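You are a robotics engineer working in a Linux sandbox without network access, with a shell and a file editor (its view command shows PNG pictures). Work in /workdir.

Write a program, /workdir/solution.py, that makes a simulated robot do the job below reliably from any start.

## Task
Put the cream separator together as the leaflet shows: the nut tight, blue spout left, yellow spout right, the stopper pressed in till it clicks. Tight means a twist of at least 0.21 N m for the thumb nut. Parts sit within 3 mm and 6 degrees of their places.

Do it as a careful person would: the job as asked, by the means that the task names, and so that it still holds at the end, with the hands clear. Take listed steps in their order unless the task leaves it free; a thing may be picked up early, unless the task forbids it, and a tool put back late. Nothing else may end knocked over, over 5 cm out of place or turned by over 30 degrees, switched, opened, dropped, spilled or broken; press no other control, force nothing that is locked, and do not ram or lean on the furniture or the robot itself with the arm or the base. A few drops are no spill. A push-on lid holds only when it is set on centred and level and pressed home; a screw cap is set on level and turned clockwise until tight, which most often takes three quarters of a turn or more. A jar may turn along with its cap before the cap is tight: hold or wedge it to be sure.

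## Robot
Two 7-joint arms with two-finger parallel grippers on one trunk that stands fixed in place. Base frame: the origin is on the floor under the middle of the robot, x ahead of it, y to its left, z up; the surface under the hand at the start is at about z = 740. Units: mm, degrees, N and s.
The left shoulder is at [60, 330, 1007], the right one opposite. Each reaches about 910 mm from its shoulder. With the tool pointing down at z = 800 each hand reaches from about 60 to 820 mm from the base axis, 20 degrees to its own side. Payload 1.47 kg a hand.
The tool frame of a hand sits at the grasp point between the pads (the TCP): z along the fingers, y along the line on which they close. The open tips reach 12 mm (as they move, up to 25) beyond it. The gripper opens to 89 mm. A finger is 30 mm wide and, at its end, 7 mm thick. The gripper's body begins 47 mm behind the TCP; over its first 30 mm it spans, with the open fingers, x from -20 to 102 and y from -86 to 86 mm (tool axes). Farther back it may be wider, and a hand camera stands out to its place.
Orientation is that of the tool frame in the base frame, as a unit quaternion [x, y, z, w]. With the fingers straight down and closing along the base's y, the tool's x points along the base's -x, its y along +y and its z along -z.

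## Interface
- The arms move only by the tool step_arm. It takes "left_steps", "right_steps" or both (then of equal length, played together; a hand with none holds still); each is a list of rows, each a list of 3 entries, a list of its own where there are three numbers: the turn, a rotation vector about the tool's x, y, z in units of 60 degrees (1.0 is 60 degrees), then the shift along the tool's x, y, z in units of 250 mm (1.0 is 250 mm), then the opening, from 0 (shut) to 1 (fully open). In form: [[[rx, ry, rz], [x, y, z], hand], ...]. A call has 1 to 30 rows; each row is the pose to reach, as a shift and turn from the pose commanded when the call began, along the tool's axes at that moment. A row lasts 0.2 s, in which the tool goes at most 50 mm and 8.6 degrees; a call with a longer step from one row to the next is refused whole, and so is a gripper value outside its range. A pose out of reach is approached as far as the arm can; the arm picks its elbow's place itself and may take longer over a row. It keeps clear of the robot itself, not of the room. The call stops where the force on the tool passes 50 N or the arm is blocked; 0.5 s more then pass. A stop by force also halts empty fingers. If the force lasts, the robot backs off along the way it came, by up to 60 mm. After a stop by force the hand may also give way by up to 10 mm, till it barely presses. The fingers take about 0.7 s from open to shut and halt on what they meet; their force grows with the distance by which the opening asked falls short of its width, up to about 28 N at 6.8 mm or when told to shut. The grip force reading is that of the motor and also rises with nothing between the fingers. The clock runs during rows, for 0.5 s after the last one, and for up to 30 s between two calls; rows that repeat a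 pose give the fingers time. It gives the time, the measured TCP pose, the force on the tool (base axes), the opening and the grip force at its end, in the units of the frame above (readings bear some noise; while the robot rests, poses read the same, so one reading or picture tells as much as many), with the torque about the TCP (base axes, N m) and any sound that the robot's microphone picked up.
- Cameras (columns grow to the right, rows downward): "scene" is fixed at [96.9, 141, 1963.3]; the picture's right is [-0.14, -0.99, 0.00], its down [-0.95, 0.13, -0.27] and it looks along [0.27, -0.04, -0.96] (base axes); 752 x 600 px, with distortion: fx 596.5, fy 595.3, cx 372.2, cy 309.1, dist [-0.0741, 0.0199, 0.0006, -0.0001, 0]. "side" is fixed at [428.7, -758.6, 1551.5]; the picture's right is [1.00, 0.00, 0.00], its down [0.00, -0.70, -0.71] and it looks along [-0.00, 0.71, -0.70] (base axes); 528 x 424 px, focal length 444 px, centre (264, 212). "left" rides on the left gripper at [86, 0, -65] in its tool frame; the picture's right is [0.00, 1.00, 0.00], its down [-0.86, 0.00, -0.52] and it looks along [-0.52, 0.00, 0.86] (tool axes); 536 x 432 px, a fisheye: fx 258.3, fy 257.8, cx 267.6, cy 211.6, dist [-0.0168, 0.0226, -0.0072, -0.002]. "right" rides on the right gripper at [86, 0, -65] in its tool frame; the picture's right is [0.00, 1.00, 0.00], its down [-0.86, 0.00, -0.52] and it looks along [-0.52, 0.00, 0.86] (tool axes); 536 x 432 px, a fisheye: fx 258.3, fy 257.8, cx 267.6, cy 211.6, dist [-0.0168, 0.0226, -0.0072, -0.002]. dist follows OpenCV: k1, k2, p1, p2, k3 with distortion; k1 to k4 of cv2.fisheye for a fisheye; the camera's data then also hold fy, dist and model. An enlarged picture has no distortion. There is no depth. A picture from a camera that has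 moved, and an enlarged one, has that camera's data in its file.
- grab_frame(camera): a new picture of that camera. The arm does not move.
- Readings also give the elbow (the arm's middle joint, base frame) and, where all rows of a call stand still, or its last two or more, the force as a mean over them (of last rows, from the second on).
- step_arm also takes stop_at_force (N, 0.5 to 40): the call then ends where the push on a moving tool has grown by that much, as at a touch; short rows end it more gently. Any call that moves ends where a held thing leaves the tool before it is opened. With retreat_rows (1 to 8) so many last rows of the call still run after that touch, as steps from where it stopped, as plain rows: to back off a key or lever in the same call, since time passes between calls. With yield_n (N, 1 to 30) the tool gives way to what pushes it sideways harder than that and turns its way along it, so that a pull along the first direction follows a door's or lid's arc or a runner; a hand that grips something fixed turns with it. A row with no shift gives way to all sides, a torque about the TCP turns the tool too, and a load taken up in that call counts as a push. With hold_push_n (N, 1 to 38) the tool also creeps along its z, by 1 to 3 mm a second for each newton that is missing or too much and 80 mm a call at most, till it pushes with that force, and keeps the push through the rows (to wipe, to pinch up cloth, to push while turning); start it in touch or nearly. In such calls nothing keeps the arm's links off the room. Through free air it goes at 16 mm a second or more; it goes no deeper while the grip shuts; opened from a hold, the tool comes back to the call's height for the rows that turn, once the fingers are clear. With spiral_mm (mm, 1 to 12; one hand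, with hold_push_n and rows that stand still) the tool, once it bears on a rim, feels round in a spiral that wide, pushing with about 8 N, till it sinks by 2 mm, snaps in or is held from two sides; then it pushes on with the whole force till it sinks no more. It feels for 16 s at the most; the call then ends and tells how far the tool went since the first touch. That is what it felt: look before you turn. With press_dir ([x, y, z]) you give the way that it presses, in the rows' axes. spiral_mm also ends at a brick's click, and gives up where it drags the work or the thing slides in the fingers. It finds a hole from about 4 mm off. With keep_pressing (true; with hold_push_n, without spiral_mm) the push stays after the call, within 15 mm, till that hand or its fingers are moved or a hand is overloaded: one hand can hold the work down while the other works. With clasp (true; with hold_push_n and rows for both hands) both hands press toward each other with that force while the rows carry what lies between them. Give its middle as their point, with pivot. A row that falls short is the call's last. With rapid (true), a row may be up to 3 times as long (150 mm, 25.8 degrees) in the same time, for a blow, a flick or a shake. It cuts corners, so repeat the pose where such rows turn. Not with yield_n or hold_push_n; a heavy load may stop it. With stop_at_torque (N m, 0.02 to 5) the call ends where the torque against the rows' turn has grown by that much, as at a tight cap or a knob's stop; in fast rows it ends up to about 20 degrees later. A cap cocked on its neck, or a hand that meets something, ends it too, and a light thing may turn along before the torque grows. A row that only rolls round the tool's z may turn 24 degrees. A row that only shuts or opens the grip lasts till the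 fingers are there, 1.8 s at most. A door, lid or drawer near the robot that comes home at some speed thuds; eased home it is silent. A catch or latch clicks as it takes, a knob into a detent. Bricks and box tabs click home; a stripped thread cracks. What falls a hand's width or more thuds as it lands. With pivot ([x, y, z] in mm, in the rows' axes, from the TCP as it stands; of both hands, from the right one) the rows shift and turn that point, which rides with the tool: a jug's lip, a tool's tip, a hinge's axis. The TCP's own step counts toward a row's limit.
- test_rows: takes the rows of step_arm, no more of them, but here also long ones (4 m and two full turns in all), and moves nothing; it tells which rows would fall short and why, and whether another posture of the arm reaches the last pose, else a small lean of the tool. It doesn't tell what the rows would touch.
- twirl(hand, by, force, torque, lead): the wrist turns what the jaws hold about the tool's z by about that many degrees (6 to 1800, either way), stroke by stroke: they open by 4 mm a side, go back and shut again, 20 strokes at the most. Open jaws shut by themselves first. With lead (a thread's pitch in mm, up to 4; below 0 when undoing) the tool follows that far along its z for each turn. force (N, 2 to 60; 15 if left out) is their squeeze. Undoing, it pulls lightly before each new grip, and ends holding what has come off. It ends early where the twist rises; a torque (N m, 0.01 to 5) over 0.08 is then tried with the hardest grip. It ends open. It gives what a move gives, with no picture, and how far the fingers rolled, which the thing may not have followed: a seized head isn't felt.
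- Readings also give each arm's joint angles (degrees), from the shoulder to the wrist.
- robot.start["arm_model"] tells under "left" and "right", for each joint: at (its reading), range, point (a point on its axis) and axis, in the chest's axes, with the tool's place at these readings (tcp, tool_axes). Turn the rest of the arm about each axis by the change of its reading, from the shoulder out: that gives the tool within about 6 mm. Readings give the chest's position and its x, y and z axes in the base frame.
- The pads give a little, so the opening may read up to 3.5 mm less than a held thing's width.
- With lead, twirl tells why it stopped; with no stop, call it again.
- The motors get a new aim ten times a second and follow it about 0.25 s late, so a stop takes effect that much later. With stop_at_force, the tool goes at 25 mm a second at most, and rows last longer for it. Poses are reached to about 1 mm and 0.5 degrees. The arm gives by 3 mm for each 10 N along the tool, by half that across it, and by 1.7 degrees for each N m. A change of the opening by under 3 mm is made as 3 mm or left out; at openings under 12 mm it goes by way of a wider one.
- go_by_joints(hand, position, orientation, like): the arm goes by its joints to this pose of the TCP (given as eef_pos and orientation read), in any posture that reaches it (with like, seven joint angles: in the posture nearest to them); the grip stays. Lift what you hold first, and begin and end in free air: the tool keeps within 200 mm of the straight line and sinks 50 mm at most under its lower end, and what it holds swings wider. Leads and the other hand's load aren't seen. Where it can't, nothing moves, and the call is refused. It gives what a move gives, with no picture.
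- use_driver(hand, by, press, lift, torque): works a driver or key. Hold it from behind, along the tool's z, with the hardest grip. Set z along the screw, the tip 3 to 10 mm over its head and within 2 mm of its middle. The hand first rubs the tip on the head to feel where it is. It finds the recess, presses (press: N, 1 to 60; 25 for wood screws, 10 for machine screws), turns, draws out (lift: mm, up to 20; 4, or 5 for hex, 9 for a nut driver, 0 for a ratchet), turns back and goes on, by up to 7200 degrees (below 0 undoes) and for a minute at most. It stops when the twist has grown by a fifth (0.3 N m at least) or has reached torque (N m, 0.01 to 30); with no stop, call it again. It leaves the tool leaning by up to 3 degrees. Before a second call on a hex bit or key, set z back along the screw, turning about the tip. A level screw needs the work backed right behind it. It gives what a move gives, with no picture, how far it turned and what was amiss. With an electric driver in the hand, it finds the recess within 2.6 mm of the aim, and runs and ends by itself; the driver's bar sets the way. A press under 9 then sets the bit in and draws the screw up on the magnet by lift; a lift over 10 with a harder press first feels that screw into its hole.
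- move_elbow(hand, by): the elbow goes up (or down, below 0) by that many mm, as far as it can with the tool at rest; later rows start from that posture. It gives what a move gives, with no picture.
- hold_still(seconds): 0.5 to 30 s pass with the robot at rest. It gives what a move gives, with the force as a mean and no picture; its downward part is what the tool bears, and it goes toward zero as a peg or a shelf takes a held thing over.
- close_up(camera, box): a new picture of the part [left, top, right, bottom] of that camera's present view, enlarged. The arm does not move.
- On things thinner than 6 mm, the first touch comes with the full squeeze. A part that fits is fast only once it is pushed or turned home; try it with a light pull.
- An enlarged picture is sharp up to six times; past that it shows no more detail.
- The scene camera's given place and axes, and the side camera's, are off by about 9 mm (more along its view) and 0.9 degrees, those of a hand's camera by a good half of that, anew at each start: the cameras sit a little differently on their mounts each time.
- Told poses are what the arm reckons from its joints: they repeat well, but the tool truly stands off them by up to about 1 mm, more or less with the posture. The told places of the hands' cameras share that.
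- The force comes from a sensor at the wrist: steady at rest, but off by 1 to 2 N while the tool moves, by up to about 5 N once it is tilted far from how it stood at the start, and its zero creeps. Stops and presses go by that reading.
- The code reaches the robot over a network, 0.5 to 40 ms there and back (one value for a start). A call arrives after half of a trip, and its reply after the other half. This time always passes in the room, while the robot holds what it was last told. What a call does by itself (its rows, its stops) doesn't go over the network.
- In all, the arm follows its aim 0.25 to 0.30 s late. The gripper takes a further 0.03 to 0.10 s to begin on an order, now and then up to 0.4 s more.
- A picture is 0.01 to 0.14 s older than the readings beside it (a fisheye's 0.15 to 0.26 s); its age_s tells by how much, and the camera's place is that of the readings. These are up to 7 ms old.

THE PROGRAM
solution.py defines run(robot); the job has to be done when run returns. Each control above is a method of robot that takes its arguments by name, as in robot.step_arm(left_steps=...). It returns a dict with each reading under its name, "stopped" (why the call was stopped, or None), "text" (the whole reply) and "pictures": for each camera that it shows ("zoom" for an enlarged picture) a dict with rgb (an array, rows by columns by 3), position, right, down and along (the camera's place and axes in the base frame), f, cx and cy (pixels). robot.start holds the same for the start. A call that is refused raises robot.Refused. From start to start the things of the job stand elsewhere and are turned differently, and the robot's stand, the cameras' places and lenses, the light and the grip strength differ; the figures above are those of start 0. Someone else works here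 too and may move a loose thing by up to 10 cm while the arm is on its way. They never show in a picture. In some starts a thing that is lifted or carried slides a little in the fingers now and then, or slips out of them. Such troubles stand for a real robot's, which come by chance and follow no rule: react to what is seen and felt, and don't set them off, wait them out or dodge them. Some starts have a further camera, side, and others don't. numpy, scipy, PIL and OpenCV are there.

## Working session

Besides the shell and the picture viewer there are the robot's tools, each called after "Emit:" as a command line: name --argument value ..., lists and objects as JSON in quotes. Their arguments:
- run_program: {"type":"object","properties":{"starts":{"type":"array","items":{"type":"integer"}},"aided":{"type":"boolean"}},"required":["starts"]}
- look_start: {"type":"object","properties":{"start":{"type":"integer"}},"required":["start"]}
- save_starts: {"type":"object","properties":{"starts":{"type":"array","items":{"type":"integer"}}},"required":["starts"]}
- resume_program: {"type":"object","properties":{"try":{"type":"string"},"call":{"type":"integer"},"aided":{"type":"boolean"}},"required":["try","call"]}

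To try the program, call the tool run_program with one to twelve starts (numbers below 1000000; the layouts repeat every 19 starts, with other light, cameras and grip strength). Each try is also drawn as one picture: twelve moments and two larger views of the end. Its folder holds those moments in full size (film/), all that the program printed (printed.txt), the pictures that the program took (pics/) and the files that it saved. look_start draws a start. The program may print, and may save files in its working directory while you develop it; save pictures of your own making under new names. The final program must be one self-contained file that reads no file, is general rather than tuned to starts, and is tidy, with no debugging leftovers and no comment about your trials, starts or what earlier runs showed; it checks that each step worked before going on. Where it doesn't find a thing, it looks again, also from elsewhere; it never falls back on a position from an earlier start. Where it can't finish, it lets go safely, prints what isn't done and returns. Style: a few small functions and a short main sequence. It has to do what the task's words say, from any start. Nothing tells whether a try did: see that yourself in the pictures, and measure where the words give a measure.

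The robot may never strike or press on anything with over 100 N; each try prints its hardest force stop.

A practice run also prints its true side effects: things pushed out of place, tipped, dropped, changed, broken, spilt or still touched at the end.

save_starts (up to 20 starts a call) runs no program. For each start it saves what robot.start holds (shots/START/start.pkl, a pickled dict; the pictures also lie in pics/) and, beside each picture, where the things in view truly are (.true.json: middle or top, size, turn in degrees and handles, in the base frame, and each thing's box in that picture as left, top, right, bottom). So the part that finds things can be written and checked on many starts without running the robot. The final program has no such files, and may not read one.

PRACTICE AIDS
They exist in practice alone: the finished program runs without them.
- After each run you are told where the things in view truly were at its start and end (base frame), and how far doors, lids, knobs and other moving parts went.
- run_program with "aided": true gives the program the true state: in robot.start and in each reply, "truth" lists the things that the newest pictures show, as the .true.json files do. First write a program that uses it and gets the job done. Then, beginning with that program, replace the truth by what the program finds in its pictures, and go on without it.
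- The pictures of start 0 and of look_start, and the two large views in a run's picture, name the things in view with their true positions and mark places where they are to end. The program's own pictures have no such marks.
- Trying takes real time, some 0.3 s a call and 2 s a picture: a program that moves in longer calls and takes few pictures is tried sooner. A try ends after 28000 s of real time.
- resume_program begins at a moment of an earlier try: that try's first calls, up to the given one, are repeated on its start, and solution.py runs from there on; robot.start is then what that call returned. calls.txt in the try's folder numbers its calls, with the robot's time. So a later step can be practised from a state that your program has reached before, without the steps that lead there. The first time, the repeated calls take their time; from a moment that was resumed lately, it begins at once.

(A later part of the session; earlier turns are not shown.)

View /workdir/dev/a.png

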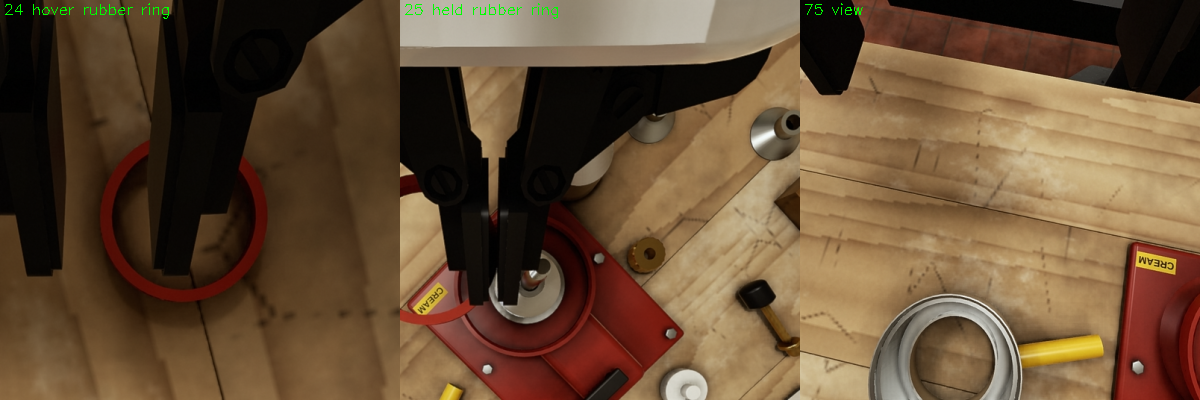

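```bash
cd /workdir; ls; ls src dev runs | head -150; wc -l src/*.py
```

```text
dev
pics
runs
shots
solution.py
src
start0
dev:
a.png
b.png
ba.py
cal.pkl
cal14.pkl
cal2.pkl
core.py
e1.py
ed.py
good017.py
lib0.py
lm.py
m0.png
m1.png
m2.png
m3.png
mont.py
off.py
p4.py
prof.py
prof2.py
prof3.py
proto.py
sm.py
t
t1.py
t2.py
t3.py
t4.py
t5.py
tr.py

runs:
002_start2
003_start10
004_start2
005_start2
006_start2
007_start2
008_start2
009_start2
010_start2
011_start2
012_start2
013_start21
013_start30
014_start19
014_start20
014_start25
014_start27
014_start29
014_start32
014_start34
014_start40
014_start49
015_start19
015_start21
015_start30
016_start20
016_start21
016_start25
016_start27
016_start29
016_start32
017_start20
017_start21
017_start22
017_start23
017_start24
017_start26
017_start28
017_start29
017_start31
017_start33
017_start34
017_start35

src:
10_geom.py
20_shapes.py
30_vision.py
40_find.py
50_arm.py
60_bench.py
70_plan.py
80_job.py
hook.py
mk.sh
   82 src/10_geom.py
  114 src/20_shapes.py
  190 src/30_vision.py
  151 src/40_find.py
  173 src/50_arm.py
  138 src/60_bench.py
  106 src/70_plan.py
  255 src/80_job.py
   51 src/hook.py
 1260 total
```

```bash
cd /workdir; cat src/10_geom.py src/20_shapes.py src/30_vision.py
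```

```text
"""Puts the cream separator together with two arms and their hand cameras.

Lengths are in mm, angles in degrees and poses are 4 x 4 matrices. A part's own
frame lies in the middle of its underside, with z along its axis.
"""
from contextlib import suppress
from dataclasses import dataclass
from itertools import combinations, product

import cv2
import numpy as np
from scipy.optimize import least_squares
from scipy.spatial import cKDTree
from scipy.spatial.transform import Rotation

TABLE = 740.0
HIGH = 1070.0  # a hand at this height clears everything on the table


class Trouble(Exception):
    """A step did not go as planned."""


# ---------------------------------------------------------------- geometry

def shift(x=0.0, y=0.0, z=0.0):
    pose = np.eye(4)
    pose[:3, 3] = x, y, z
    return pose


def turn(x=0.0, y=0.0, z=0.0):
    return motion([0, 0, 0, x, y, z])


def motion(values):
    """The poses for rows of (shift, rotation vector)."""
    values = np.array(values, float)
    poses = np.tile(np.eye(4), values.shape[:-1] + (1, 1))
    poses[..., :3, :3] = Rotation.from_rotvec(values[..., 3:], degrees=True).as_matrix()
    poses[..., :3, 3] = values[..., :3]
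    return poses


def between(start, end):
    """The (shift, rotation vector) from one pose to another, in the axes of the first."""
    step = np.linalg.inv(start) @ end
    return np.r_[step[:3, 3], Rotation.from_matrix(step[:3, :3]).as_rotvec(degrees=True)]


def moved(pose, points):
    return np.asarray(points, float) @ pose[:3, :3].T + pose[:3, 3]


def downward(yaw, tilt=0.0):
    """Fingers down, the camera on the side `yaw`; a positive tilt raises the camera."""
    return turn(z=yaw) @ turn(y=-tilt) @ turn(x=180)


def slant(pose):
    """The shortest turn that takes fingers pointing down to those of this pose."""
    across = np.cross(pose[:3, 2], (0, 0, 1))
    return across * (180 - lean(pose)) / (np.linalg.norm(across) + 1e-9)


def heading(vector):
    return np.degrees(np.arctan2(vector[1], vector[0]))


def wrap(angle):
    return (angle + 180) % 360 - 180


def lean(pose):
    return np.degrees(np.arccos(np.clip(pose[2, 2], -1, 1)))


def apart(a, b):
    """The level distance between two poses."""
    return np.linalg.norm(a[:2, 3] - b[:2, 3])


# ------------------------------------------------------------------ shapes

def circle(radius, height, count):
    """Points on a level circle, and its direction at each."""
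    angle = np.arange(count) * 2 * np.pi / count
    x, y = np.cos(angle), np.sin(angle)
    return np.c_[radius * x, radius * y, np.full(count, height), -y, x, np.zeros(count)]


def line(start, end, spacing):
    """Points on a straight line, and its direction at each."""
    way = np.subtract(end, start)
    length = np.linalg.norm(way)
    along = np.arange(spacing / 2, length, spacing)[:, None] / length
    return np.c_[start + along * way, np.ones_like(along) * way / length]


def box(low, high, spacing=5.0):
    """Points on the faces of a box."""
    ticks = [np.linspace(a, b, 1 + int(np.ceil((b - a) / spacing))) for a, b in zip(low, high)]
    points = np.array(list(product(*ticks)))
    return points[((points == low) | (points == high)).any(axis=1)]


class Shape:
    """A turned solid, given by the (radius, height) corners of its section.

    `outlines` are further edges, as level rectangles (x0, x1, y0, y1, z), `extras` are
    points on further solid pieces, and `colours` are (colour, points on it, points beside it).
    """

    def __init__(self, section, outlines=(), extras=(), colours=()):
        self.section, self.colours = np.array(section, float), colours
        self.radius, self.height = self.section.max(axis=0)
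        self.spacing = 0.8 + self.radius / 20
        self.sides = list(zip(self.section, np.roll(self.section, -1, axis=0)))
        self.lines = [line((*a, z), (*b, z), self.spacing) for x0, x1, y0, y1, z in outlines
                      for a in ((x0, y0), (x1, y1)) for b in ((x0, y1), (x1, y0))]
        self.solid = np.zeros((int(5 * self.height) + 10, int(5 * self.radius) + 10), np.uint8)
        cv2.fillPoly(self.solid, [np.round(5 * self.section).astype(np.int32)], 1)
        rings = [circle(r, h, 2 + int(2 * r))[:, :3] for a, b in self.sides
                 for r, h in np.linspace(a, b, 2 + int(np.linalg.norm(b - a) / 4))[1:]]
        self.skin = np.vstack([*rings, *extras])
        self.length = 2 * np.pi * self.section[:, 0].sum() + self.spacing * sum(map(len, self.lines))

    def on_table(self, poses):
        """The poses, each raised as far as the shape would reach into the table."""
        cosine, (radius, height) = poses[:, 2, 2:3], self.section.T
        lowest = (height * cosine - radius * np.sqrt(np.abs(1 - cosine ** 2))).min(axis=1)
        poses[:, 2, 3] = np.maximum(poses[:, 2, 3], TABLE - lowest)
        return poses

    def edges(self, eye):
        """The points, with directions, on the edges that are seen from `eye`."""
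        found = [circle(r, h, int(2 * np.pi * (r + 6) / self.spacing))
                 for r, h in self.section if r > 0]
        for (r0, h0), (r1, h1) in self.sides:
            across = (r0 * (h1 - h0) + (r1 - r0) * (eye[2] - h0))
            if abs(h1 - h0) > 3 and abs(across) < abs(h1 - h0) * np.hypot(*eye[:2]) and r0 + r1:
                graze = np.arccos(across / ((h1 - h0) * np.hypot(*eye[:2])))
                for angle in np.arctan2(eye[1], eye[0]) + np.array([graze, -graze]):
                    out = np.array([np.cos(angle), np.sin(angle)])
                    found.append(line((*r0 * out, h0), (*r1 * out, h1), self.spacing))
        found = np.vstack(found + self.lines)
        rays = eye - found[:, :3]
        rays /= np.linalg.norm(rays, axis=1, keepdims=True)
        probes = found[:, None, :3] + rays[:, None] * np.arange(1, 2 * self.radius + self.height, 0.7)[:, None]
        cells = 5 * np.dstack([np.hypot(probes[..., 0], probes[..., 1]), probes[..., 2]])
        core = cv2.erode(self.solid, np.ones((3, 3)))
        hidden = cv2.remap(core, cells.astype(np.float32), None, cv2.INTER_NEAREST).any(axis=1)
        return found[~hidden]


def lipped(height, floor):
    """The section of a pan whose lip takes the next pan."""
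    lip = [(49.7, -7), (54.1, -7), (54.1, 0), (52.7, 0), (51, -3), (51, -6), (47.7, -6)]
    return [(49.7, 1.5), *[(r, height + h) for r, h in lip], *floor]


def stripes(aside, heights):
    return np.array(list(product([0], (-aside, aside), heights)))


def spout(height):
    gutter = [(47.7, 3), (35.5, 3), (35.5, 18), (33.6, 18), (33.6, 0)]
    return Shape(lipped(height, gutter), extras=[box((55, -8, 10), (119, 8, 34))])


FOOT = Shape([(6.6, 0), (29, 0), (29, 10), (24.3, 10), (24.3, 17.5), (10.5, 26.1), (10.5, 30),
              (6.6, 30)])
RING = Shape([(25, 0), (29, 0), (29, 8), (25, 8)],
             colours=[("red", circle(27, 8, 40)[:, :3], circle(15, 4, 20)[:, :3])])
CONE = Shape([(0, 0), (23.5, 1), (10.5, 10.3), (10.5, 17.5), (6.6, 17.5), (6.7, 10)])
HOOD = Shape([(0, 0), (29, 0), (29, 33), (13, 51), (13, 56), (6.6, 56), (6.7, 49.5), (0, 20)])
NUT = Shape([(5.2, 1.4), (14.8, 1), (14.8, 14), (14, 15), (5.3, 15)])
BLUE, YELLOW = spout(51), spout(48)
CHAMBER = Shape(lipped(42, [(47.7, 12), (24, 12), (24, 16), (21.4, 16), (21.4, 12), (0, 0)]))
FLOAT = Shape([(0, 0), (19.9, 2), (19.7, 11.8), (7, 13), (6.8, 21.8), (0, 21.8)])
TANK = Shape([(6, 0), (49.7, 1.5), (49.7, 11), (69.5, 26), (72, 75), (67.8, 75), (66.6, 27),
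              (48.4, 12), (11, 12), (11, 24), (8, 24), (6.4, 21)])
STOPPER = Shape([(0, 0), (3.5, 0), (4.7, 2.5), (4.7, 11.3), (8.6, 11.3), (8.6, 14.5), (2.8, 15),
                 (2.8, 60.8), (8.7, 60.8), (10.8, 63), (10.8, 80.6), (8.2, 82.7), (0, 82.7)],
                colours=[("brass", stripes(1.5, range(2, 56, 2)), stripes(8, range(20, 52, 2))),
                         ("black", stripes(6, range(64, 81, 2)), stripes(17, range(64, 81, 2)))])
BLOCK = Shape([(0, 22), (6.2, 22)], [(-30, 30, -30, 30, 22)], [box((-30, -30, 0), (30, 30, 22), 3)])
BASE = Shape([(0, 12), (55.8, 44), (56, 56), (52.8, 56), (51, 54), (51, 50), (12, 50), (12, 53),
              (6, 54), (6, 122), (5, 124.5), (5, 140), (3.9, 141.1), (0, 141.1)],
             [(-66, 138, -84, 84, 12), (-60, -46.5, 46.5, 80.5, 12),
              (-60, -46.5, -80.5, -46.5, 12)],
             [box((-66, -84, 0), (138, 84, 12), 4), box((0, -30, 12), (132, 30, 42)),
              box((98, -68, 40), (122, 15, 60)), box((98, -68, 60), (122, -44, 96))])
LEAFLET = np.array([(0.42 * z, y, z) for y in range(-210, 211, 6) for z in range(0, 270, 6)])


# ------------------------------------------------------------------ vision

def camera_pose(data):
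    pose = shift(*data["position"])
    pose[:3, :3] = np.transpose([data["right"], data["down"], data["along"]])
    return pose


def blur(image, sigma):
    return cv2.GaussianBlur(image, (0, 0), sigma)


def edge_field(rgb):
    """For each pixel, how much of an edge it is, times the cosine and sine of twice its angle."""
    image = blur(np.sqrt(rgb.astype(np.float32) + 20), 0.8)
    slope = cv2.Scharr(image, -1, 0, 1) - 1j * cv2.Scharr(image, -1, 1, 0)
    doubled = (slope ** 2).sum(axis=2) / 1024
    strength = np.sqrt(np.abs(doubled)) + 1e-6
    doubled /= strength * (blur(strength, 3) + 0.06)
    field = np.dstack([doubled.real, doubled.imag]).astype(np.float32)
    return field - blur(field, 7)


def sample(image, pixels):
    return cv2.remap(image, pixels.astype(np.float32), None, cv2.INTER_LINEAR)


def blueness(rgb):
    red, green, blue = cv2.split(blur(rgb.astype(np.float32), 0.8) + 8)
    return np.log(blue / np.minimum(red, green))


def ramp(values, low, high):
    return np.clip((values - low) / (high - low), 0, 1).astype(np.float32)


class Picture:
    """An enlarged picture from a hand camera."""

    def __init__(self, data, arm):
        self.rgb, self.arm = data["rgb"], arm
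        self.lens = np.array([[data["f"], 0, data["cx"] - 0.5], [0, data["f"], data["cy"] - 0.5],
                              [0, 0, 1]])
        self.camera = arm.pose @ arm.mount
        self.window = np.linalg.inv(self.camera) @ camera_pose(data)
        self.blueness = blueness(self.rgb)
        field = edge_field(self.rgb)
        self.fields = blur(field, 2.5), blur(field, 1.2), field

    @property
    def pose(self):
        return self.camera @ self.arm.mount_error @ self.window

    def pixels(self, points, poses=np.eye(4)):
        """Where the points of a thing show, for one or many poses of it."""
        matrix = (self.lens @ (np.linalg.inv(self.pose) @ poses)[..., :3, :]).astype(np.float32)
        rays = matrix.reshape(-1, 4) @ np.c_[points, np.ones(len(points))].astype(np.float32).T
        depth = np.maximum(rays[2::3], 1e-3)
        return cv2.merge([rays[0::3] / depth, rays[1::3] / depth])

    def points(self, pixels, height=TABLE):
        """Where pixels lie on a level plane."""
        pose = self.pose
        rays = np.c_[pixels, np.ones(len(pixels))] @ (pose[:3, :3] @ np.linalg.inv(self.lens)).T
        return pose[:3, 3] + rays * (height - pose[2, 3]) / rays[:, 2:]

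    def shows(self, points):
        pixels = self.pixels(points)[0]
        return ((pixels > 2) & (pixels < np.array(self.rgb.shape[1::-1]) - 3)).all(axis=1)

    def plan(self, corner, size, step, height=TABLE):
        """A level plane as seen from straight above; columns run along x and rows along y."""
        plane = np.array([[step, 0, corner[0]], [0, step, corner[1]], [0, 0, height], [0, 0, 1]])
        matrix = self.lens @ np.linalg.inv(self.pose)[:3] @ plane
        return cv2.warpPerspective(self.rgb, matrix, (size, size), borderMode=cv2.BORDER_REPLICATE,
                                   flags=cv2.INTER_LINEAR | cv2.WARP_INVERSE_MAP)

    def extent(self, size):
        """The corner, size and step of a plan that covers this picture."""
        middle = self.points([self.lens[:2, 2]])[0]
        half = 1.2 * np.linalg.norm(middle - self.pose[:3, 3]) * self.lens[0, 2] / self.lens[0, 0]
        return middle[:2] - half, size, 2 * half / size

    def tint(self):
        """How much bluer (above 0) or yellower than the table each pixel is."""
        return self.blueness - self.arm.wood

    def paint(self, colour):
        """How clearly, from 0 to 1, each pixel has this colour."""
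        red, green, _ = cv2.split(self.rgb.astype(np.float32))
        if colour == "black":
            return ramp(np.maximum(red, green), 80, 45)
        if colour == "red":
            return ramp(red / (green + 8), 1.5, 2.0)
        if colour == "brass":
            return ramp(self.tint(), -0.1, -0.45)
        return ramp(self.tint(), 0.12, 0.22) * ramp(green, 70, 100)

    def agreement(self, edges, poses, level):
        """How well each edge point, at each pose, lies along an edge of this picture."""
        pixels = self.pixels(edges[:, :3], poses)
        x, y = cv2.split(self.pixels(edges[:, :3] + edges[:, 3:], poses) - pixels)
        cosine, sine = cv2.split(sample(self.fields[level], pixels))
        return (cosine * (x * x - y * y) + 2 * sine * x * y) / (x * x + y * y + 1e-6)


def grain(picture):
    """Marks on the table top: their places, pixels and descriptions."""
    corner, size, step = picture.extent(700)
    plan = cv2.cvtColor(picture.plan(corner, size, step), cv2.COLOR_RGB2GRAY)
    sift = cv2.SIFT_create(2500, contrastThreshold=0.008, enable_precise_upscale=True)
    marks, descriptions = sift.detectAndCompute(plan, None)
    places = np.array([(*corner + step * np.array(mark.pt), TABLE) for mark in marks])
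    inside = picture.shows(places)
    return places[inside], picture.pixels(places[inside])[0], descriptions[inside]


def calibrate(arm, pictures):
    """Finds how the camera sits on its mount, so that all views of the table top agree."""
    pairs = []
    for (one, a), (other, b) in combinations([(p, grain(p)) for p in pictures], 2):
        same = [(m.queryIdx, m.trainIdx) for m, rival in cv2.BFMatcher().knnMatch(a[2], b[2], k=2)
                if m.distance < 0.75 * rival.distance
                and np.linalg.norm(a[0][m.queryIdx] - b[0][m.trainIdx]) < 35]
        if len(same) > 12:
            first, second = np.transpose(same)
            pairs.append((one, a[1][first], other, b[1][second]))

    def misfit(error):
        arm.mount_error = motion(error)
        return np.concatenate([(p.points(a) - q.points(b))[:, :2].ravel() for p, a, q, b in pairs]
                              + [error / (20, 20, 20, 2, 2, 2)])

    error = np.zeros(6)
    for tolerance in (5.0, 1.5, 0.5):
        error = least_squares(misfit, error, loss="cauchy", f_scale=tolerance).x
    arm.mount_error = motion(error)
    arm.wood = np.median(np.hstack([sample(p.blueness, a[None]) for p, a, _, _ in pairs]))


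def search(score, pose, spread, pivot=None, tries=1500, settle=np.asarray):
    """The pose with the best score within `spread` (shifts and turns, in the pivot's frame)."""
    pivot = shift(*pose[:3, 3]) if pivot is None else pivot
    random = np.random.default_rng(0)
    guesses = random.uniform(-1, 1, (tries, 6)) * random.uniform(0.3, 1, (tries, 1)) ** 0.3
    guesses[0] = 0
    stride = 1.5 * tries ** (-1 / np.count_nonzero(spread))
    for level, keep in zip((0, 0, 1, 1, 1, 2, 2, 2, 2, 2), (40, 30, 20, 20, 15, 12, 10, 8, 8, 1)):
        poses = settle(pivot @ motion(guesses * spread) @ np.linalg.inv(pivot) @ pose)
        scores = score(poses, level)
        best = guesses[np.argsort(-scores)[:keep]]
        a, b, c = best[random.integers(keep, size=(3, tries // 5))]
        bred = a + random.uniform(0, 0.8, (len(a), 1)) * (b - c) * (random.random((len(a), 1)) < 0.5)
        bred += random.normal(0, stride, a.shape) * random.random((len(a), 1))
        guesses, stride = np.clip(np.vstack([best, bred]), -1, 1), 0.7 * stride
    return poses[scores.argmax()], scores.max()


def fit(shape, pictures, pose, spread, pivot=None, tries=1500):
    """The pose at which a shape's edges lie best on those of the pictures, and how well."""
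    views = []
    for picture in pictures:
        edges = shape.edges(moved(np.linalg.inv(pose), picture.pose[:3, 3]))
        inside = picture.shows(moved(pose, edges[:, :3]))
        if inside.mean() > 0.6:
            views.append((picture, edges[inside], [picture.paint(c) for c, _, _ in shape.colours]))
    if not views:
        return pose, 0.0

    def score(poses, level):
        total = 0
        for picture, edges, paints in views:
            total += picture.agreement(edges, poses, level).mean(axis=1)
            facing = poses @ turn(z=heading(moved(np.linalg.inv(pose), picture.pose[:3, 3])))
            for paint, (_, on, beside) in zip(paints, shape.colours):
                total += 0.5 * (sample(paint, picture.pixels(on, facing)).mean(axis=1)
                                - sample(paint, picture.pixels(beside, facing)).mean(axis=1) - 0.3)
        return total / len(views)

    return search(score, pose, spread, pivot, tries, shape.on_table)


def refit(shape, pictures, pose, usual, utmost, pivot=None):
    """Like fit, but goes beyond the usual spread only where that is clearly better."""
    near = fit(shape, pictures, pose, usual, pivot, 2000)
    far = fit(shape, pictures, pose, utmost, pivot, 8000)
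    far = fit(shape, pictures, far[0], np.multiply(utmost, 0.3), pivot, 3000)
    return far if far[1] > 1.12 * near[1] else near
```

```bash
cd /workdir; cat src/40_find.py src/50_arm.py
```

```text
# ---------------------------------------------------------- finding things

SURE = 12.0  # the evidence from which a thing counts as seen


@dataclass(eq=False)
class Thing:
    shape: Shape
    pose: np.ndarray
    score: float
    name: str = ""

    @property
    def middle(self):
        return moved(self.pose, (0, 0, self.shape.height / 2))

    @property
    def lying(self):
        return lean(self.pose) > 45

    @property
    def evidence(self):
        """The score, weighted so that long outlines count for more than short ones."""
        return self.score * np.sqrt(self.shape.length)

    @property
    def skin(self):
        return moved(self.pose, self.shape.skin)


def summits(votes, count, floor):
    """The (column, row) of the highest local maxima."""
    rows, columns = np.nonzero((votes >= cv2.dilate(votes, np.ones((15, 15)))) & (votes > floor))
    return np.c_[columns, rows][np.argsort(-votes[rows, columns])[:count]]


def find_upright(shape, pictures, count, turned=0.0):
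    """The likeliest places of a shape that stands on the table."""
    rims, guesses = Shape(shape.section), []
    for picture in pictures:
        v, u = np.mgrid[:picture.rgb.shape[0]:2, :picture.rgb.shape[1]:2]
        votes, tiles = np.zeros(u.shape, np.float32), u // 110 * 10 + v // 110
        for tile in (tiles == number for number in np.unique(tiles)):
            places = picture.points(np.c_[u[tile], v[tile]])
            edges = rims.edges(picture.pose[:3, 3] - places.mean(axis=0))
            edges = edges[::1 + len(edges) // 150]
            votes[tile] = picture.agreement(edges, motion(np.c_[places, 0 * places]), 1).mean(axis=1)
        for spot in summits(votes, count, 0.13):
            guess = shift(*picture.points([2 * spot])[0])
            if all(apart(guess, other) > 3 for other in guesses):
                guesses.append(guess)
    return [Thing(shape, *fit(shape, pictures, guess, (5, 5, 0, 0, 0, turned),
                              tries=1200 if turned else 150)) for guess in guesses]


def refind(thing, pictures, within):
    """The thing as the pictures show it, so near to where it stood or lay."""
    spread = within, within, 0, 0, 0, 8 * thing.lying
    return Thing(thing.shape, *fit(thing.shape, pictures, thing.pose, spread, shift(*thing.middle)))


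def find_stopper(pictures):
    """The likeliest poses of the stopper, lying or standing, with its knob on a dark spot."""
    found = []
    for picture in pictures:
        scale = picture.lens[0, 0] / (picture.pose[2, 3] - TABLE)
        dark, guesses = picture.paint("black"), []
        for spot in summits(blur(dark, 5 * scale) - blur(dark, 14 * scale), 8, 0.2):
            for height, poses in ((82.5, [np.eye(4)]),
                                  (11, [turn(z=yaw) @ turn(y=88) for yaw in range(0, 360, 30)])):
                knob = shift(*picture.points([spot], TABLE + height)[0])
                guesses += [fit(STOPPER, [picture], knob @ pose @ shift(z=-72), (4, 4, 0, 0, 0, 18),
                                knob, 400) for pose in poses]
        for pose, _ in sorted(guesses, key=lambda guess: -guess[1])[:2]:
            found.append(refind(Thing(STOPPER, pose, 0), pictures, 5))
    return sorted(found, key=lambda thing: -thing.score)[:1]


def tint(pictures, points):
    """How much bluer (above 0) or yellower than the table the points look from most above."""
    values = np.zeros(len(points))
    for picture in sorted(pictures, key=lambda p: -apart(p.pose, shift(*points.mean(axis=0)))):
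        values = np.where(picture.shows(points), sample(picture.tint(), picture.pixels(points))[0],
                          values)
    return values


def find_tube(pictures, pose, sign):
    """Turns a spout's pose so that x runs along its blue (sign 1) or yellow (-1) tube."""
    fan = np.vstack([circle(r, 37 - 0.15 * r, 360)[:, :3] for r in range(70, 116, 5)])
    colour = np.clip(sign * tint(pictures, moved(pose, fan)) - 0.45, 0, 0.3) / 0.3
    around = colour.reshape(-1, 360).mean(axis=0)
    yaw = np.argmax(sum(np.roll(around, k) * (10 - abs(k)) for k in range(-9, 10)))
    return pose @ turn(z=yaw), around[yaw]


def find_leaflet(pictures, base):
    """The pose of the middle of the leaflet's front edge, which stands behind the base."""
    def border(inset):
        return np.vstack([line((0.45 * inset, -210, inset), (0.45 * inset, 210, inset), 4)]
                         + [line((0, y, 0), (54, y, 120), 4) for y in (inset - 210, 210 - inset)])

    inner, outer = (np.vstack([border(side * inset)[:, :3] for inset in (3, 7, 15, 40)])
                    for side in (1, -1))
    papers = [(picture, picture.paint("white") - 0.5) for picture in pictures]

    def score(poses, _):
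        return sum(sample(paper, p.pixels(inner, poses)).mean(axis=1)
                   - sample(paper, p.pixels(outer, poses)).mean(axis=1) for p, paper in papers)

    return search(score, base @ shift(300, 250), (130, 250, 0, 0, 0, 25), tries=4000)[0]


NAMES = {FOOT: "bowl foot", RING: "rubber ring", CONE: "steel cone", HOOD: "bowl hood",
         NUT: "thumb nut", BLUE: "blue spout", YELLOW: "yellow spout", CHAMBER: "float chamber",
         FLOAT: "milk float", TANK: "milk tank", STOPPER: "tank stopper", BLOCK: "tap block"}


def identify(thing, pictures):
    """Names a thing, by its colour where the shape does not tell."""
    thing.name = NAMES[thing.shape]
    if thing.shape in (BLUE, YELLOW):
        thing.pose, colour = find_tube(pictures, thing.pose, 1 if thing.shape is BLUE else -1)
        thing.score *= colour > 0.4
    elif thing.shape is CONE:
        skirt = moved(thing.pose, circle(17, 5.5, 40)[:, :3])
        if np.median(tint(pictures, skirt)) < -0.2:
            thing.name = "brass cone"


def find_things(pictures, shapes=NAMES):
    """All loose things in the pictures; where two claim one place, the better founded wins."""
    found = find_stopper(pictures) if STOPPER in shapes else []
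    for shape in (shape for shape in shapes if shape is not STOPPER):
        found += find_upright(shape, pictures, 8 if shape in (CONE, BLOCK) else 4,
                              45 * (shape is BLOCK))
    found = [thing for thing in found if thing.evidence > SURE]
    for thing in found:
        identify(thing, pictures)
    things = []
    for thing in sorted(found, key=lambda thing: -thing.evidence):
        if thing.score and not any(overlap(thing, other) for other in things):
            things.append(thing)
    return things


def overlap(one, other):
    gap = np.linalg.norm((one.middle - other.middle)[:2])
    return gap < 0.9 * (one.shape.radius + other.shape.radius)


# -------------------------------------------------------------------- arms

def finger_length(width):
    """How far the finger tips reach beyond the TCP at this opening."""
    return np.sqrt(55.0 ** 2 - (width / 2 - 8.9) ** 2) - 30.0


def raised(pose, height):
    """The pose, lifted to a height unless it is above that already."""
    return shift(z=max(0.0, height - pose[2, 3])) @ pose


class Arm:
    def __init__(self, robot, side):
        self.robot, self.side = robot, side
        self.sign = 1 if side == "left" else -1
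        self.shoulder = np.array([60.0, 330.0 * self.sign, 1007.0])
        self.home = shift(400, self.shoulder[1], HIGH) @ downward(0)
        self.load = None  # the thing in the fingers
        self.grasp = None  # the hand's pose in that thing's frame
        self.taken_at = None  # the hand's pose for putting that thing back
        self.heard_snap = False
        self.read(robot.hold_still(seconds=0.5))
        self.opening = self.width
        self.lens = robot.grab_frame(camera=side)["pictures"][side]
        self.mount = np.linalg.inv(self.pose) @ camera_pose(self.lens)
        self.mount_error = np.eye(4)
        self.wood = None  # the blueness of the table in this hand's camera
        self.base = None  # the separator's base as this arm measures it

    def read(self, reply):
        self.pose = shift(*reply[self.side + "_eef_pos"])
        self.pose[:3, :3] = Rotation.from_quat(reply[self.side + "_orientation"]).as_matrix()
        self.width = reply[self.side + "_width"]
        self.joints = reply[self.side + "_joint angles"]
        self.heard_snap |= "snap" in str(reply.get("heard"))
        if self.load:
            self.load.pose = self.pose @ np.linalg.inv(self.grasp)
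            if "left the tool" in str(reply["stopped"]) or self.width < 1:
                self.load.pose[2, 3], self.load = TABLE, None
                raise Trouble("it slipped out of the fingers")
        return reply["stopped"]

    def bearing(self, pose):
        """The direction in which the arm points at this pose."""
        return heading(moved(pose, (0, 0, -247)) - self.shoulder)

    def twist(self, pose):
        """About how far the last joint is from its middle at this pose."""
        return wrap(heading((turn(*-slant(pose)) @ pose)[:3, 0]) - self.bearing(pose))

    def wrist(self, pose):
        inward = moved(np.linalg.inv(pose), self.shoulder)[:2]
        return moved(pose, (*76 * inward / np.linalg.norm(inward), -247))

    def span(self, pose):
        return np.linalg.norm(self.wrist(pose) - self.shoulder)

    def forearm(self, pose):
        """Points along the forearm, which rises toward the elbow unless the arm is stretched."""
        elbow = (self.wrist(pose) + self.shoulder + (0, 0, max(0, 630 - self.span(pose)))) / 2
        return np.linspace(self.wrist(pose), elbow, 10)

    def strain(self, pose):
        """A cost that grows as the arm is stretched, folded or twisted toward its limits."""
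        return (np.interp(self.span(pose), (130, 190, 260, 600, 635, 650), (60, 8, 0, 0, 4, 100))
                + np.interp(abs(self.twist(pose)), (0, 110, 150, 175), (0, 1, 6, 100)))

    def lifted(self, pose, height):
        """The pose at a height, leant toward the shoulder as far as the arm's reach demands."""
        if pose[2, 3] >= height:
            return pose
        across = np.cross(pose[:3, 3] - self.shoulder, (0, 0, 1))
        leant = [shift(*pose[:2, 3], height) @ turn(*angle * across / np.linalg.norm(across))
                 @ shift(*-pose[:3, 3]) @ pose for angle in range(0, 41, 2)]
        return min(leant, key=lambda option: max(635, self.span(option)))

    def path(self, start, goal, stride=40.0, swing=7.5):
        """Poses on a straight line to the goal, turning the way that the wrist allows."""
        wrist = self.sign * self.joints[6] if start is self.pose else 0.0
        yaw = wrist + wrap(self.twist(start) - wrist) + self.bearing(start)
        spin = self.twist(goal) + self.bearing(goal) - yaw
        way, tip = goal[:3, 3] - start[:3, 3], slant(goal) - slant(start)
        count = 1 + int(max(np.linalg.norm(way) / stride, (np.linalg.norm(tip) + abs(spin)) / swing))
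        return [shift(*start[:3, 3] + s * way) @ turn(*slant(start) + s * tip)
                @ downward(yaw + s * spin) for s in np.arange(1, count + 1) / count]

    def rows(self, poses):
        steps = [between(self.pose, pose) for pose in poses]
        return {self.side + "_steps": [[(s[3:] / 60).tolist(), (s[:3] / 250).tolist(),
                                        min(1.0, self.opening / 89)] for s in steps]}

    def play(self, poses, **options):
        return self.read(self.robot.step_arm(**self.rows(poses), **options))

    def reaches(self, *stations):
        """Whether the arm can go through all these poses in turn."""
        poses = [pose for start, goal in zip((self.pose, *stations), stations)
                 for pose in self.path(start, goal, 300, 60)]
        try:
            return "fall short" not in self.robot.test_rows(**self.rows(poses))["text"]
        except self.robot.Refused:
            return False

    def move(self, goal, stride=40.0):
        """Goes through free air to a pose."""
        for _ in range(6):
            stopped = self.play(self.path(self.pose, goal, stride)[:22])
            if np.abs(between(self.pose, goal)).max() < 2:
                return
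            if stopped:
                raise Trouble(stopped)
        raise Trouble(f"the {self.side} arm fell short of a pose")

    def rise(self, height):
        if self.pose[2, 3] < height - 3:
            self.move(self.lifted(self.pose, height), 20)

    def travel(self, goal, height):
        """Goes up to a height, across, and down to the goal."""
        self.rise(height)
        self.move(self.lifted(goal, height))
        if goal[2, 3] < height:
            self.move(goal, 25)

    def feel(self, goal, force):
        """Goes slowly to a pose until something resists; gives the distance left."""
        self.play(self.path(self.pose, goal, 10), stop_at_force=force)
        return np.linalg.norm(goal[:3, 3] - self.pose[:3, 3])

    def push(self, force, rows, **options):
        """Presses straight down for so many rows."""
        self.play([self.pose] * rows, hold_push_n=force, press_dir=(-self.pose[2, :3]).tolist(),
                  **options)

    def jaws(self, opening):
        self.opening, self.load = opening, None
        self.play([self.pose])

    def seize(self, thing, width):
        """Shuts the fingers on a thing of about this width."""
        self.grasp, self.taken_at = np.linalg.inv(thing.pose) @ self.pose, self.pose
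        self.jaws(0)
        if not max(1, width - 4) < self.width < width + 3:
            raise Trouble(f"the fingers shut to {self.width} mm and not to {width} mm")
        self.load = thing

    def above(self, point, twist=0.0):
        """The pose with the fingers straight down at a point."""
        return shift(*point) @ downward(heading(point - self.shoulder) + twist)

    def over(self, x, y, height, twist=0.0):
        """The pose that puts the camera over a point, with a free view straight down."""
        hand = downward(heading((x, y, 0) - self.shoulder) + twist, 16)
        return shift(*(x, y) - (hand @ self.mount)[:2, 3], height) @ hand

    def snap(self, point, radius):
        """An enlarged picture of the surroundings of a point."""
        self.read(self.robot.hold_still(seconds=0.5))
        ray = moved(np.linalg.inv(self.pose @ self.mount @ self.mount_error), point)
        aside, size = np.hypot(*ray[:2]) + 1e-6, np.array(self.lens["rgb"].shape[1::-1])
        middle = ray[:2] / aside * np.arctan2(aside, ray[2]) * self.lens["f"]
        half = int(np.clip(self.lens["f"] * np.arctan(radius / np.linalg.norm(ray)), 45, 200))
        u, v = np.clip(middle + (self.lens["cx"], self.lens["cy"]), half, size - 1 - half)
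        frame = [int(u) - half, int(v) - half, int(u) + half, int(v) + half]
        return Picture(self.robot.close_up(camera=self.side, box=frame)["pictures"]["zoom"], self)

    def portrait(self, shape, pose):
        """A close picture of a thing that is expected at this pose."""
        half = shape.height / 2
        return self.snap(moved(pose, (0, 0, half)), max(shape.radius, half) + 35)
```

```bash
cd /workdir; cat src/60_bench.py src/70_plan.py
```

```text
# --------------------------------------------------------------- the bench

class Bench:
    """Both arms, and what they have seen of the table."""

    def __init__(self, robot):
        self.arms = Arm(robot, "left"), Arm(robot, "right")
        self.active = self.base = self.leaflet = None
        self.loose, self.built = [], []

    @property
    def top(self):
        """The height of the separator as it stands now."""
        standing = set(self.built + self.loose) - {arm.load for arm in self.arms}
        return max([TABLE + BASE.height] + [thing.skin[:, 2].max() for thing in standing])

    @property
    def clear(self):
        """The height at which an empty hand passes over the separator."""
        return self.top + 65

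    def other(self, arm):
        return self.arms[arm is self.arms[0]]

    def nearest(self, *poses):
        return min(self.arms, key=lambda arm: max(apart(shift(*arm.shoulder), p) for p in poses))

    def park(self, arm):
        if np.abs(between(arm.pose, arm.home)).max() > 10:
            arm.travel(arm.home, self.clear)

    def use(self, arm):
        """Gets the other arm out of this one's way."""
        self.park(self.other(arm))
        self.active = arm
        return arm

    def hover(self, arm, x, y, height, twist=0.0):
        """Brings a camera over a point, or as near to that as its arm gets with ease."""
        outward = (np.array([x, y]) - arm.shoulder[:2]) / apart(shift(x, y), shift(*arm.shoulder))
        poses = {d: arm.over(*(x, y) + d * outward, height, twist) for d in range(-300, 201, 20)}
        self.use(arm).opening = 89
        arm.travel(poses[min(poses, key=lambda d: arm.strain(poses[d]) + abs(d) / 20)], self.clear)
        return arm

    def view(self, arm, x, y, height, twist=0.0):
        return self.hover(arm, x, y, height, twist).snap((x, y, TABLE), 0.54 * (height + 87 - TABLE))

    def overview(self, arm):
        """Pictures of this arm's side of the table."""
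        return [self.view(arm, *moved(self.base, (x, y * arm.sign, 0))[:2], HIGH, twist * arm.sign)
                for x, y, twist in ((-80, 160, -70), (160, 160, 10), (160, 400, 0), (-80, 400, 70))]

    def find_base(self):
        for arm, x, y in product(self.arms, (480, 620, 340), (30, 250)):
            found = find_upright(BASE, [self.view(arm, x, y * arm.sign, HIGH, -50 * arm.sign)], 5, 30)
            if any(thing.score > 0.4 for thing in found):
                return max(found, key=lambda thing: thing.score).pose
        raise Trouble("the separator's base is nowhere to be seen")

    def survey(self, _):
        """Finds the base, calibrates both cameras on the table's grain and maps the table."""
        self.base, everything = self.find_base(), []
        for arm in self.arms:
            arm.home[1, 3] = arm.sign * max(330, arm.sign * self.base[1, 3] + 370)
        for arm in self.arms:
            wide = self.overview(arm)
            close = [self.view(arm, *self.base[:2, 3] + (0, 0.5 * twist), self.clear - 15, twist)
                     for twist in (100 * arm.sign, 0, -100 * arm.sign)]
            calibrate(arm, wide + close)
            arm.base, score = fit(BASE, close, self.base, (20, 20, 0, 0, 0, 3), tries=4000)
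            if score < 0.4:
                raise Trouble(f"the {arm.side} camera's views of the base do not agree")
            everything += wide
        self.base = self.arms[0].base
        self.leaflet = find_leaflet(everything, self.base)
        self.note(everything)
        dbg('survey', self)  # DEV

    def on_free_table(self, thing):
        x, y, _ = moved(np.linalg.inv(self.leaflet), thing.middle)
        return not (x > 0 and abs(y) < 215) and apart(thing.pose, self.base) > 60

    def note(self, pictures, wanted=None):
        """Brings the map up to date with these pictures; gives the things that they show."""
        used = [thing.shape for thing in self.built]
        shapes = [shape for shape in NAMES if used.count(shape) < (4 if shape is CONE else 1)]
        seen = list(filter(self.on_free_table, find_things(pictures, shapes)))
        self.loose = seen + [old for old in self.loose if not any(overlap(old, new) for new in seen)]
        return [thing for thing in seen if thing.name == wanted]

    def search_views(self, name):
        """Pictures of where a thing was last seen, then of the surroundings, then of everything."""
        known = [thing for thing in self.loose if thing.name == name]
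        if known:
            last = max(known, key=lambda thing: thing.evidence)
            self.loose.remove(last)
            arm = self.nearest(last.pose, self.base)
            for dx, dy, twist in ((0, 0, 0), (60, -80, -50), (-60, 80, 50)):
                yield [self.view(arm, *last.middle[:2] + (dx, dy), self.clear + 15, twist)]
        for arm in self.arms:
            yield self.overview(arm)

    def confirm(self, thing):
        """Looks at a find from two sides, which shows how it rests and whether it is real."""
        arm, middle = self.nearest(thing.pose, self.base), shift(*thing.middle)
        sides = moved(middle @ turn(z=heading((middle - self.base)[:2, 3])), [(0, -80, 0), (0, 80, 0)])
        pictures = [self.hover(arm, x, y, self.clear + 15).portrait(thing.shape, thing.pose)
                    for x, y, _ in sides]
        before = thing.pose  # DEV
        thing.pose, thing.score = refit(thing.shape, pictures, thing.pose,
                                        (5, 5, 0, 0, 0, 6 * thing.lying),
                                        (10, 10, 16, 22, 22, 10 * thing.lying), middle)
        dbg('confirm', thing, before, middle)  # DEV
        return thing.evidence > SURE - 2

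    def locate(self, name):
        for pictures in self.search_views(name):
            for thing in self.note(pictures, name):
                if self.confirm(thing):
                    return thing
                self.loose.remove(thing)
        raise Trouble("it is nowhere to be seen")

    def obstacles(self, but, *further):
        clouds = [thing.skin for thing in [*self.loose, *self.built, *further] if thing is not but]
        tube = [but.skin[np.hypot(*but.shape.skin[:, :2].T) > but.shape.radius + 0.5]]
        return cKDTree(np.vstack(clouds + tube + [moved(self.base, BASE.skin),
                                                  moved(self.leaflet, LEAFLET)]))

    def open_spot(self, arm):
        """A point of the table beside the separator where there is room for this arm's load."""
        obstacles = self.obstacles(arm.load)
        spots = np.array(list(product((380, 440, 500), self.base[1, 3] + (-260, 260), [TABLE])))
        return min(spots, key=lambda spot: arm.strain(arm.above(spot + (0, 0, 250)))
                   + abs(spot[1]) / 10 - min(120, obstacles.query(spot)[0]))


# ---------------------------------------------------------- choosing grips

@dataclass
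class Grip:
    """How a part is held."""
    width: float  # of the part between the fingers
    height: float  # of the finger tips over the part's underside
    slack: float  # how much lower a tilted finger's corner may reach
    wall: float = 0.0  # the radius of the wall that is pinched, or 0 to grip across the axis
    tilts: tuple = (0, 8, -8, 15, -15, 22, -22)

    def hand(self, yaw, tilt, side=1):
        """The hand's pose in the part's frame."""
        height = self.height + max(0.0, 15 * abs(np.sin(np.radians(tilt))) - self.slack)
        ahead = 15 * np.cos(np.radians(tilt)) if tilt > 25 else 0.0  # pinch with one corner
        return (turn(z=yaw) @ shift(ahead, side * self.wall, height) @ downward(0, tilt)
                @ shift(z=-finger_length(self.width)))


GRIPS = {FOOT: Grip(48.6, 12, 1), RING: Grip(4.5, 1.8, 0, 26.5, (35,)), CONE: Grip(21, 11.5, 6),
         HOOD: Grip(58, 14, 9), NUT: Grip(30, 3, 1), FLOAT: Grip(14, 13.7, 0.5),
         BLUE: Grip(9, 34, 9, 50), YELLOW: Grip(9, 31, 9, 50), CHAMBER: Grip(9, 25, 9, 50),
         TANK: Grip(4.5, 58, 9, 69), STOPPER: Grip(22, 65, 9)}
SHAFT, KNOB = [(33, 7), (38, 7), (43, 7)], [(72, 22), (79, 22)]  # from the stopper's tip, width
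PLAY = 14.0  # how much wider than a part the fingers open
HEADROOM = 30.0  # how far over the separator a part is carried


def crowding(obstacles, opening):
    """A function that gives a cost for how near the hand comes to anything at a pose."""
    half, tip = opening / 2, finger_length(max(0, opening - PLAY))
    finger = np.vstack([box((-15, half, tip - 17), (15, half + 7, tip), 4),
                        box((-15, half, -15), (15, half + 11, tip - 17), 6),
                        box((-18, half, -47), (18, half + 22, -15), 9)])
    body = np.vstack([box((-22, -70, -80), (22, 70, -47), 12),
                      box((22, -20, -90), (104, 20, -47), 12),
                      *[circle(50, z, 20)[:, :3] for z in range(-320, -79, 16)]])
    points = np.vstack([finger, finger * (1, -1, 1), body])
    margin = np.r_[np.zeros(2 * len(finger)), np.full(len(body), 8)]

    def cost(pose):
        hand = moved(pose, points)
        gap = (obstacles.query(hand, distance_upper_bound=30)[0] - margin).min()
        gap = min(gap, hand[margin > 0, 2].min() - TABLE - 8)
        outboard = np.abs(hand[:, 1]).max() - max(abs(pose[1, 3]) + 75, 480)
        return np.interp(gap, (1, 3.5, 6, 10, 20), (100, 30, 8, 2, 0)) + max(0, outboard) / 4

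    return cost


def awkwardness(arm, obstacles, low, high):
    """A cost for the arm's going down from one pose to another among these obstacles."""
    gap = obstacles.query(arm.forearm(low), distance_upper_bound=110)[0].min()
    return max(arm.strain(low), arm.strain(high)) + np.interp(gap, (60, 75, 110), (100, 15, 0))


def first_reachable(bench, options, stations):
    """The cheapest of the (cost, arm, ...) options whose stations the arm can go through."""
    for cost, arm, *choice in sorted(options, key=lambda option: option[0])[:60]:
        if cost < 100 and bench.use(arm).reaches(*stations(*choice)):
            return (arm, *choice)
    raise Trouble("no hand can get at it")


def choose_grip(bench, thing, seat):
    """An arm, its pose in the part's frame, and how the part is turned on its seat."""
    grip, obstacles, options = GRIPS[thing.shape], bench.obstacles(thing), []
    crowded = crowding(obstacles, grip.width + PLAY)
    yaws = np.arange(0, 360, 15)
    lifts = [raised(pose, bench.top + HEADROOM) for pose in (thing.pose, seat)]
    for tilt, side in product(grip.tilts, (1, -1) if grip.wall else (1,)):
        hands = [grip.hand(yaw, tilt, side) for yaw in yaws]
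        cramped = [np.array([crowded(pose @ hand) for hand in hands])
                   for pose in (thing.pose, shift(z=15) @ seat)]
        for arm in bench.arms:
            take, put = (np.array([awkwardness(arm, obstacles, low @ hand, high @ hand)
                                   for hand in hands]) for low, high in zip((thing.pose, seat), lifts))
            take += cramped[0] + abs(tilt) / 4 + 2 * (arm is not bench.nearest(thing.pose, seat))
            put += (cramped[1] - cramped[1].min()) / 4
            for k, hand in enumerate(hands):
                m = k if thing.shape in (BLUE, YELLOW) else put.argmin()
                options.append((take[k] + put[m], arm, hand, turn(z=yaws[m] - yaws[k])))
    return first_reachable(bench, options, lambda hand, spin: [
        pose @ hand for pose in (lifts[0], thing.pose, lifts[0], lifts[1] @ spin, seat @ spin)])


def lying_grips(bench, stopper, obstacles, holds):
    """The (cost, arm, pose, width) of each way to take the lying stopper."""
    to_tip = heading(-stopper.pose[:3, 2])
    for arm, (along, width), about, tilt in product(bench.arms, holds, (0, 180), GRIPS[STOPPER].tilts):
        x, y, z = moved(stopper.pose, (0, 0, along))
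        z = max(z - 6, TABLE + 2 + 15 * abs(np.sin(np.radians(tilt))))
        hand = shift(x, y, z) @ downward(to_tip + about, tilt) @ shift(z=-finger_length(width))
        cost = (crowding(obstacles, width + PLAY)(hand) + abs(tilt) / 4 + (along - 33) / 5
                + awkwardness(arm, obstacles, hand, raised(hand, TABLE + 100)))
        yield cost, arm, hand, width


def choose_lying_grip(bench, stopper, holds):
    """An arm, its pose in the frame of the lying stopper, and the width that it grips."""
    options = lying_grips(bench, stopper, bench.obstacles(stopper), holds)
    arm, hand, width = first_reachable(bench, options, lambda hand, _: [raised(hand, TABLE + 100), hand])
    dbg('plan', arm, hand)  # DEV
    return arm, np.linalg.inv(stopper.pose) @ hand, width
```

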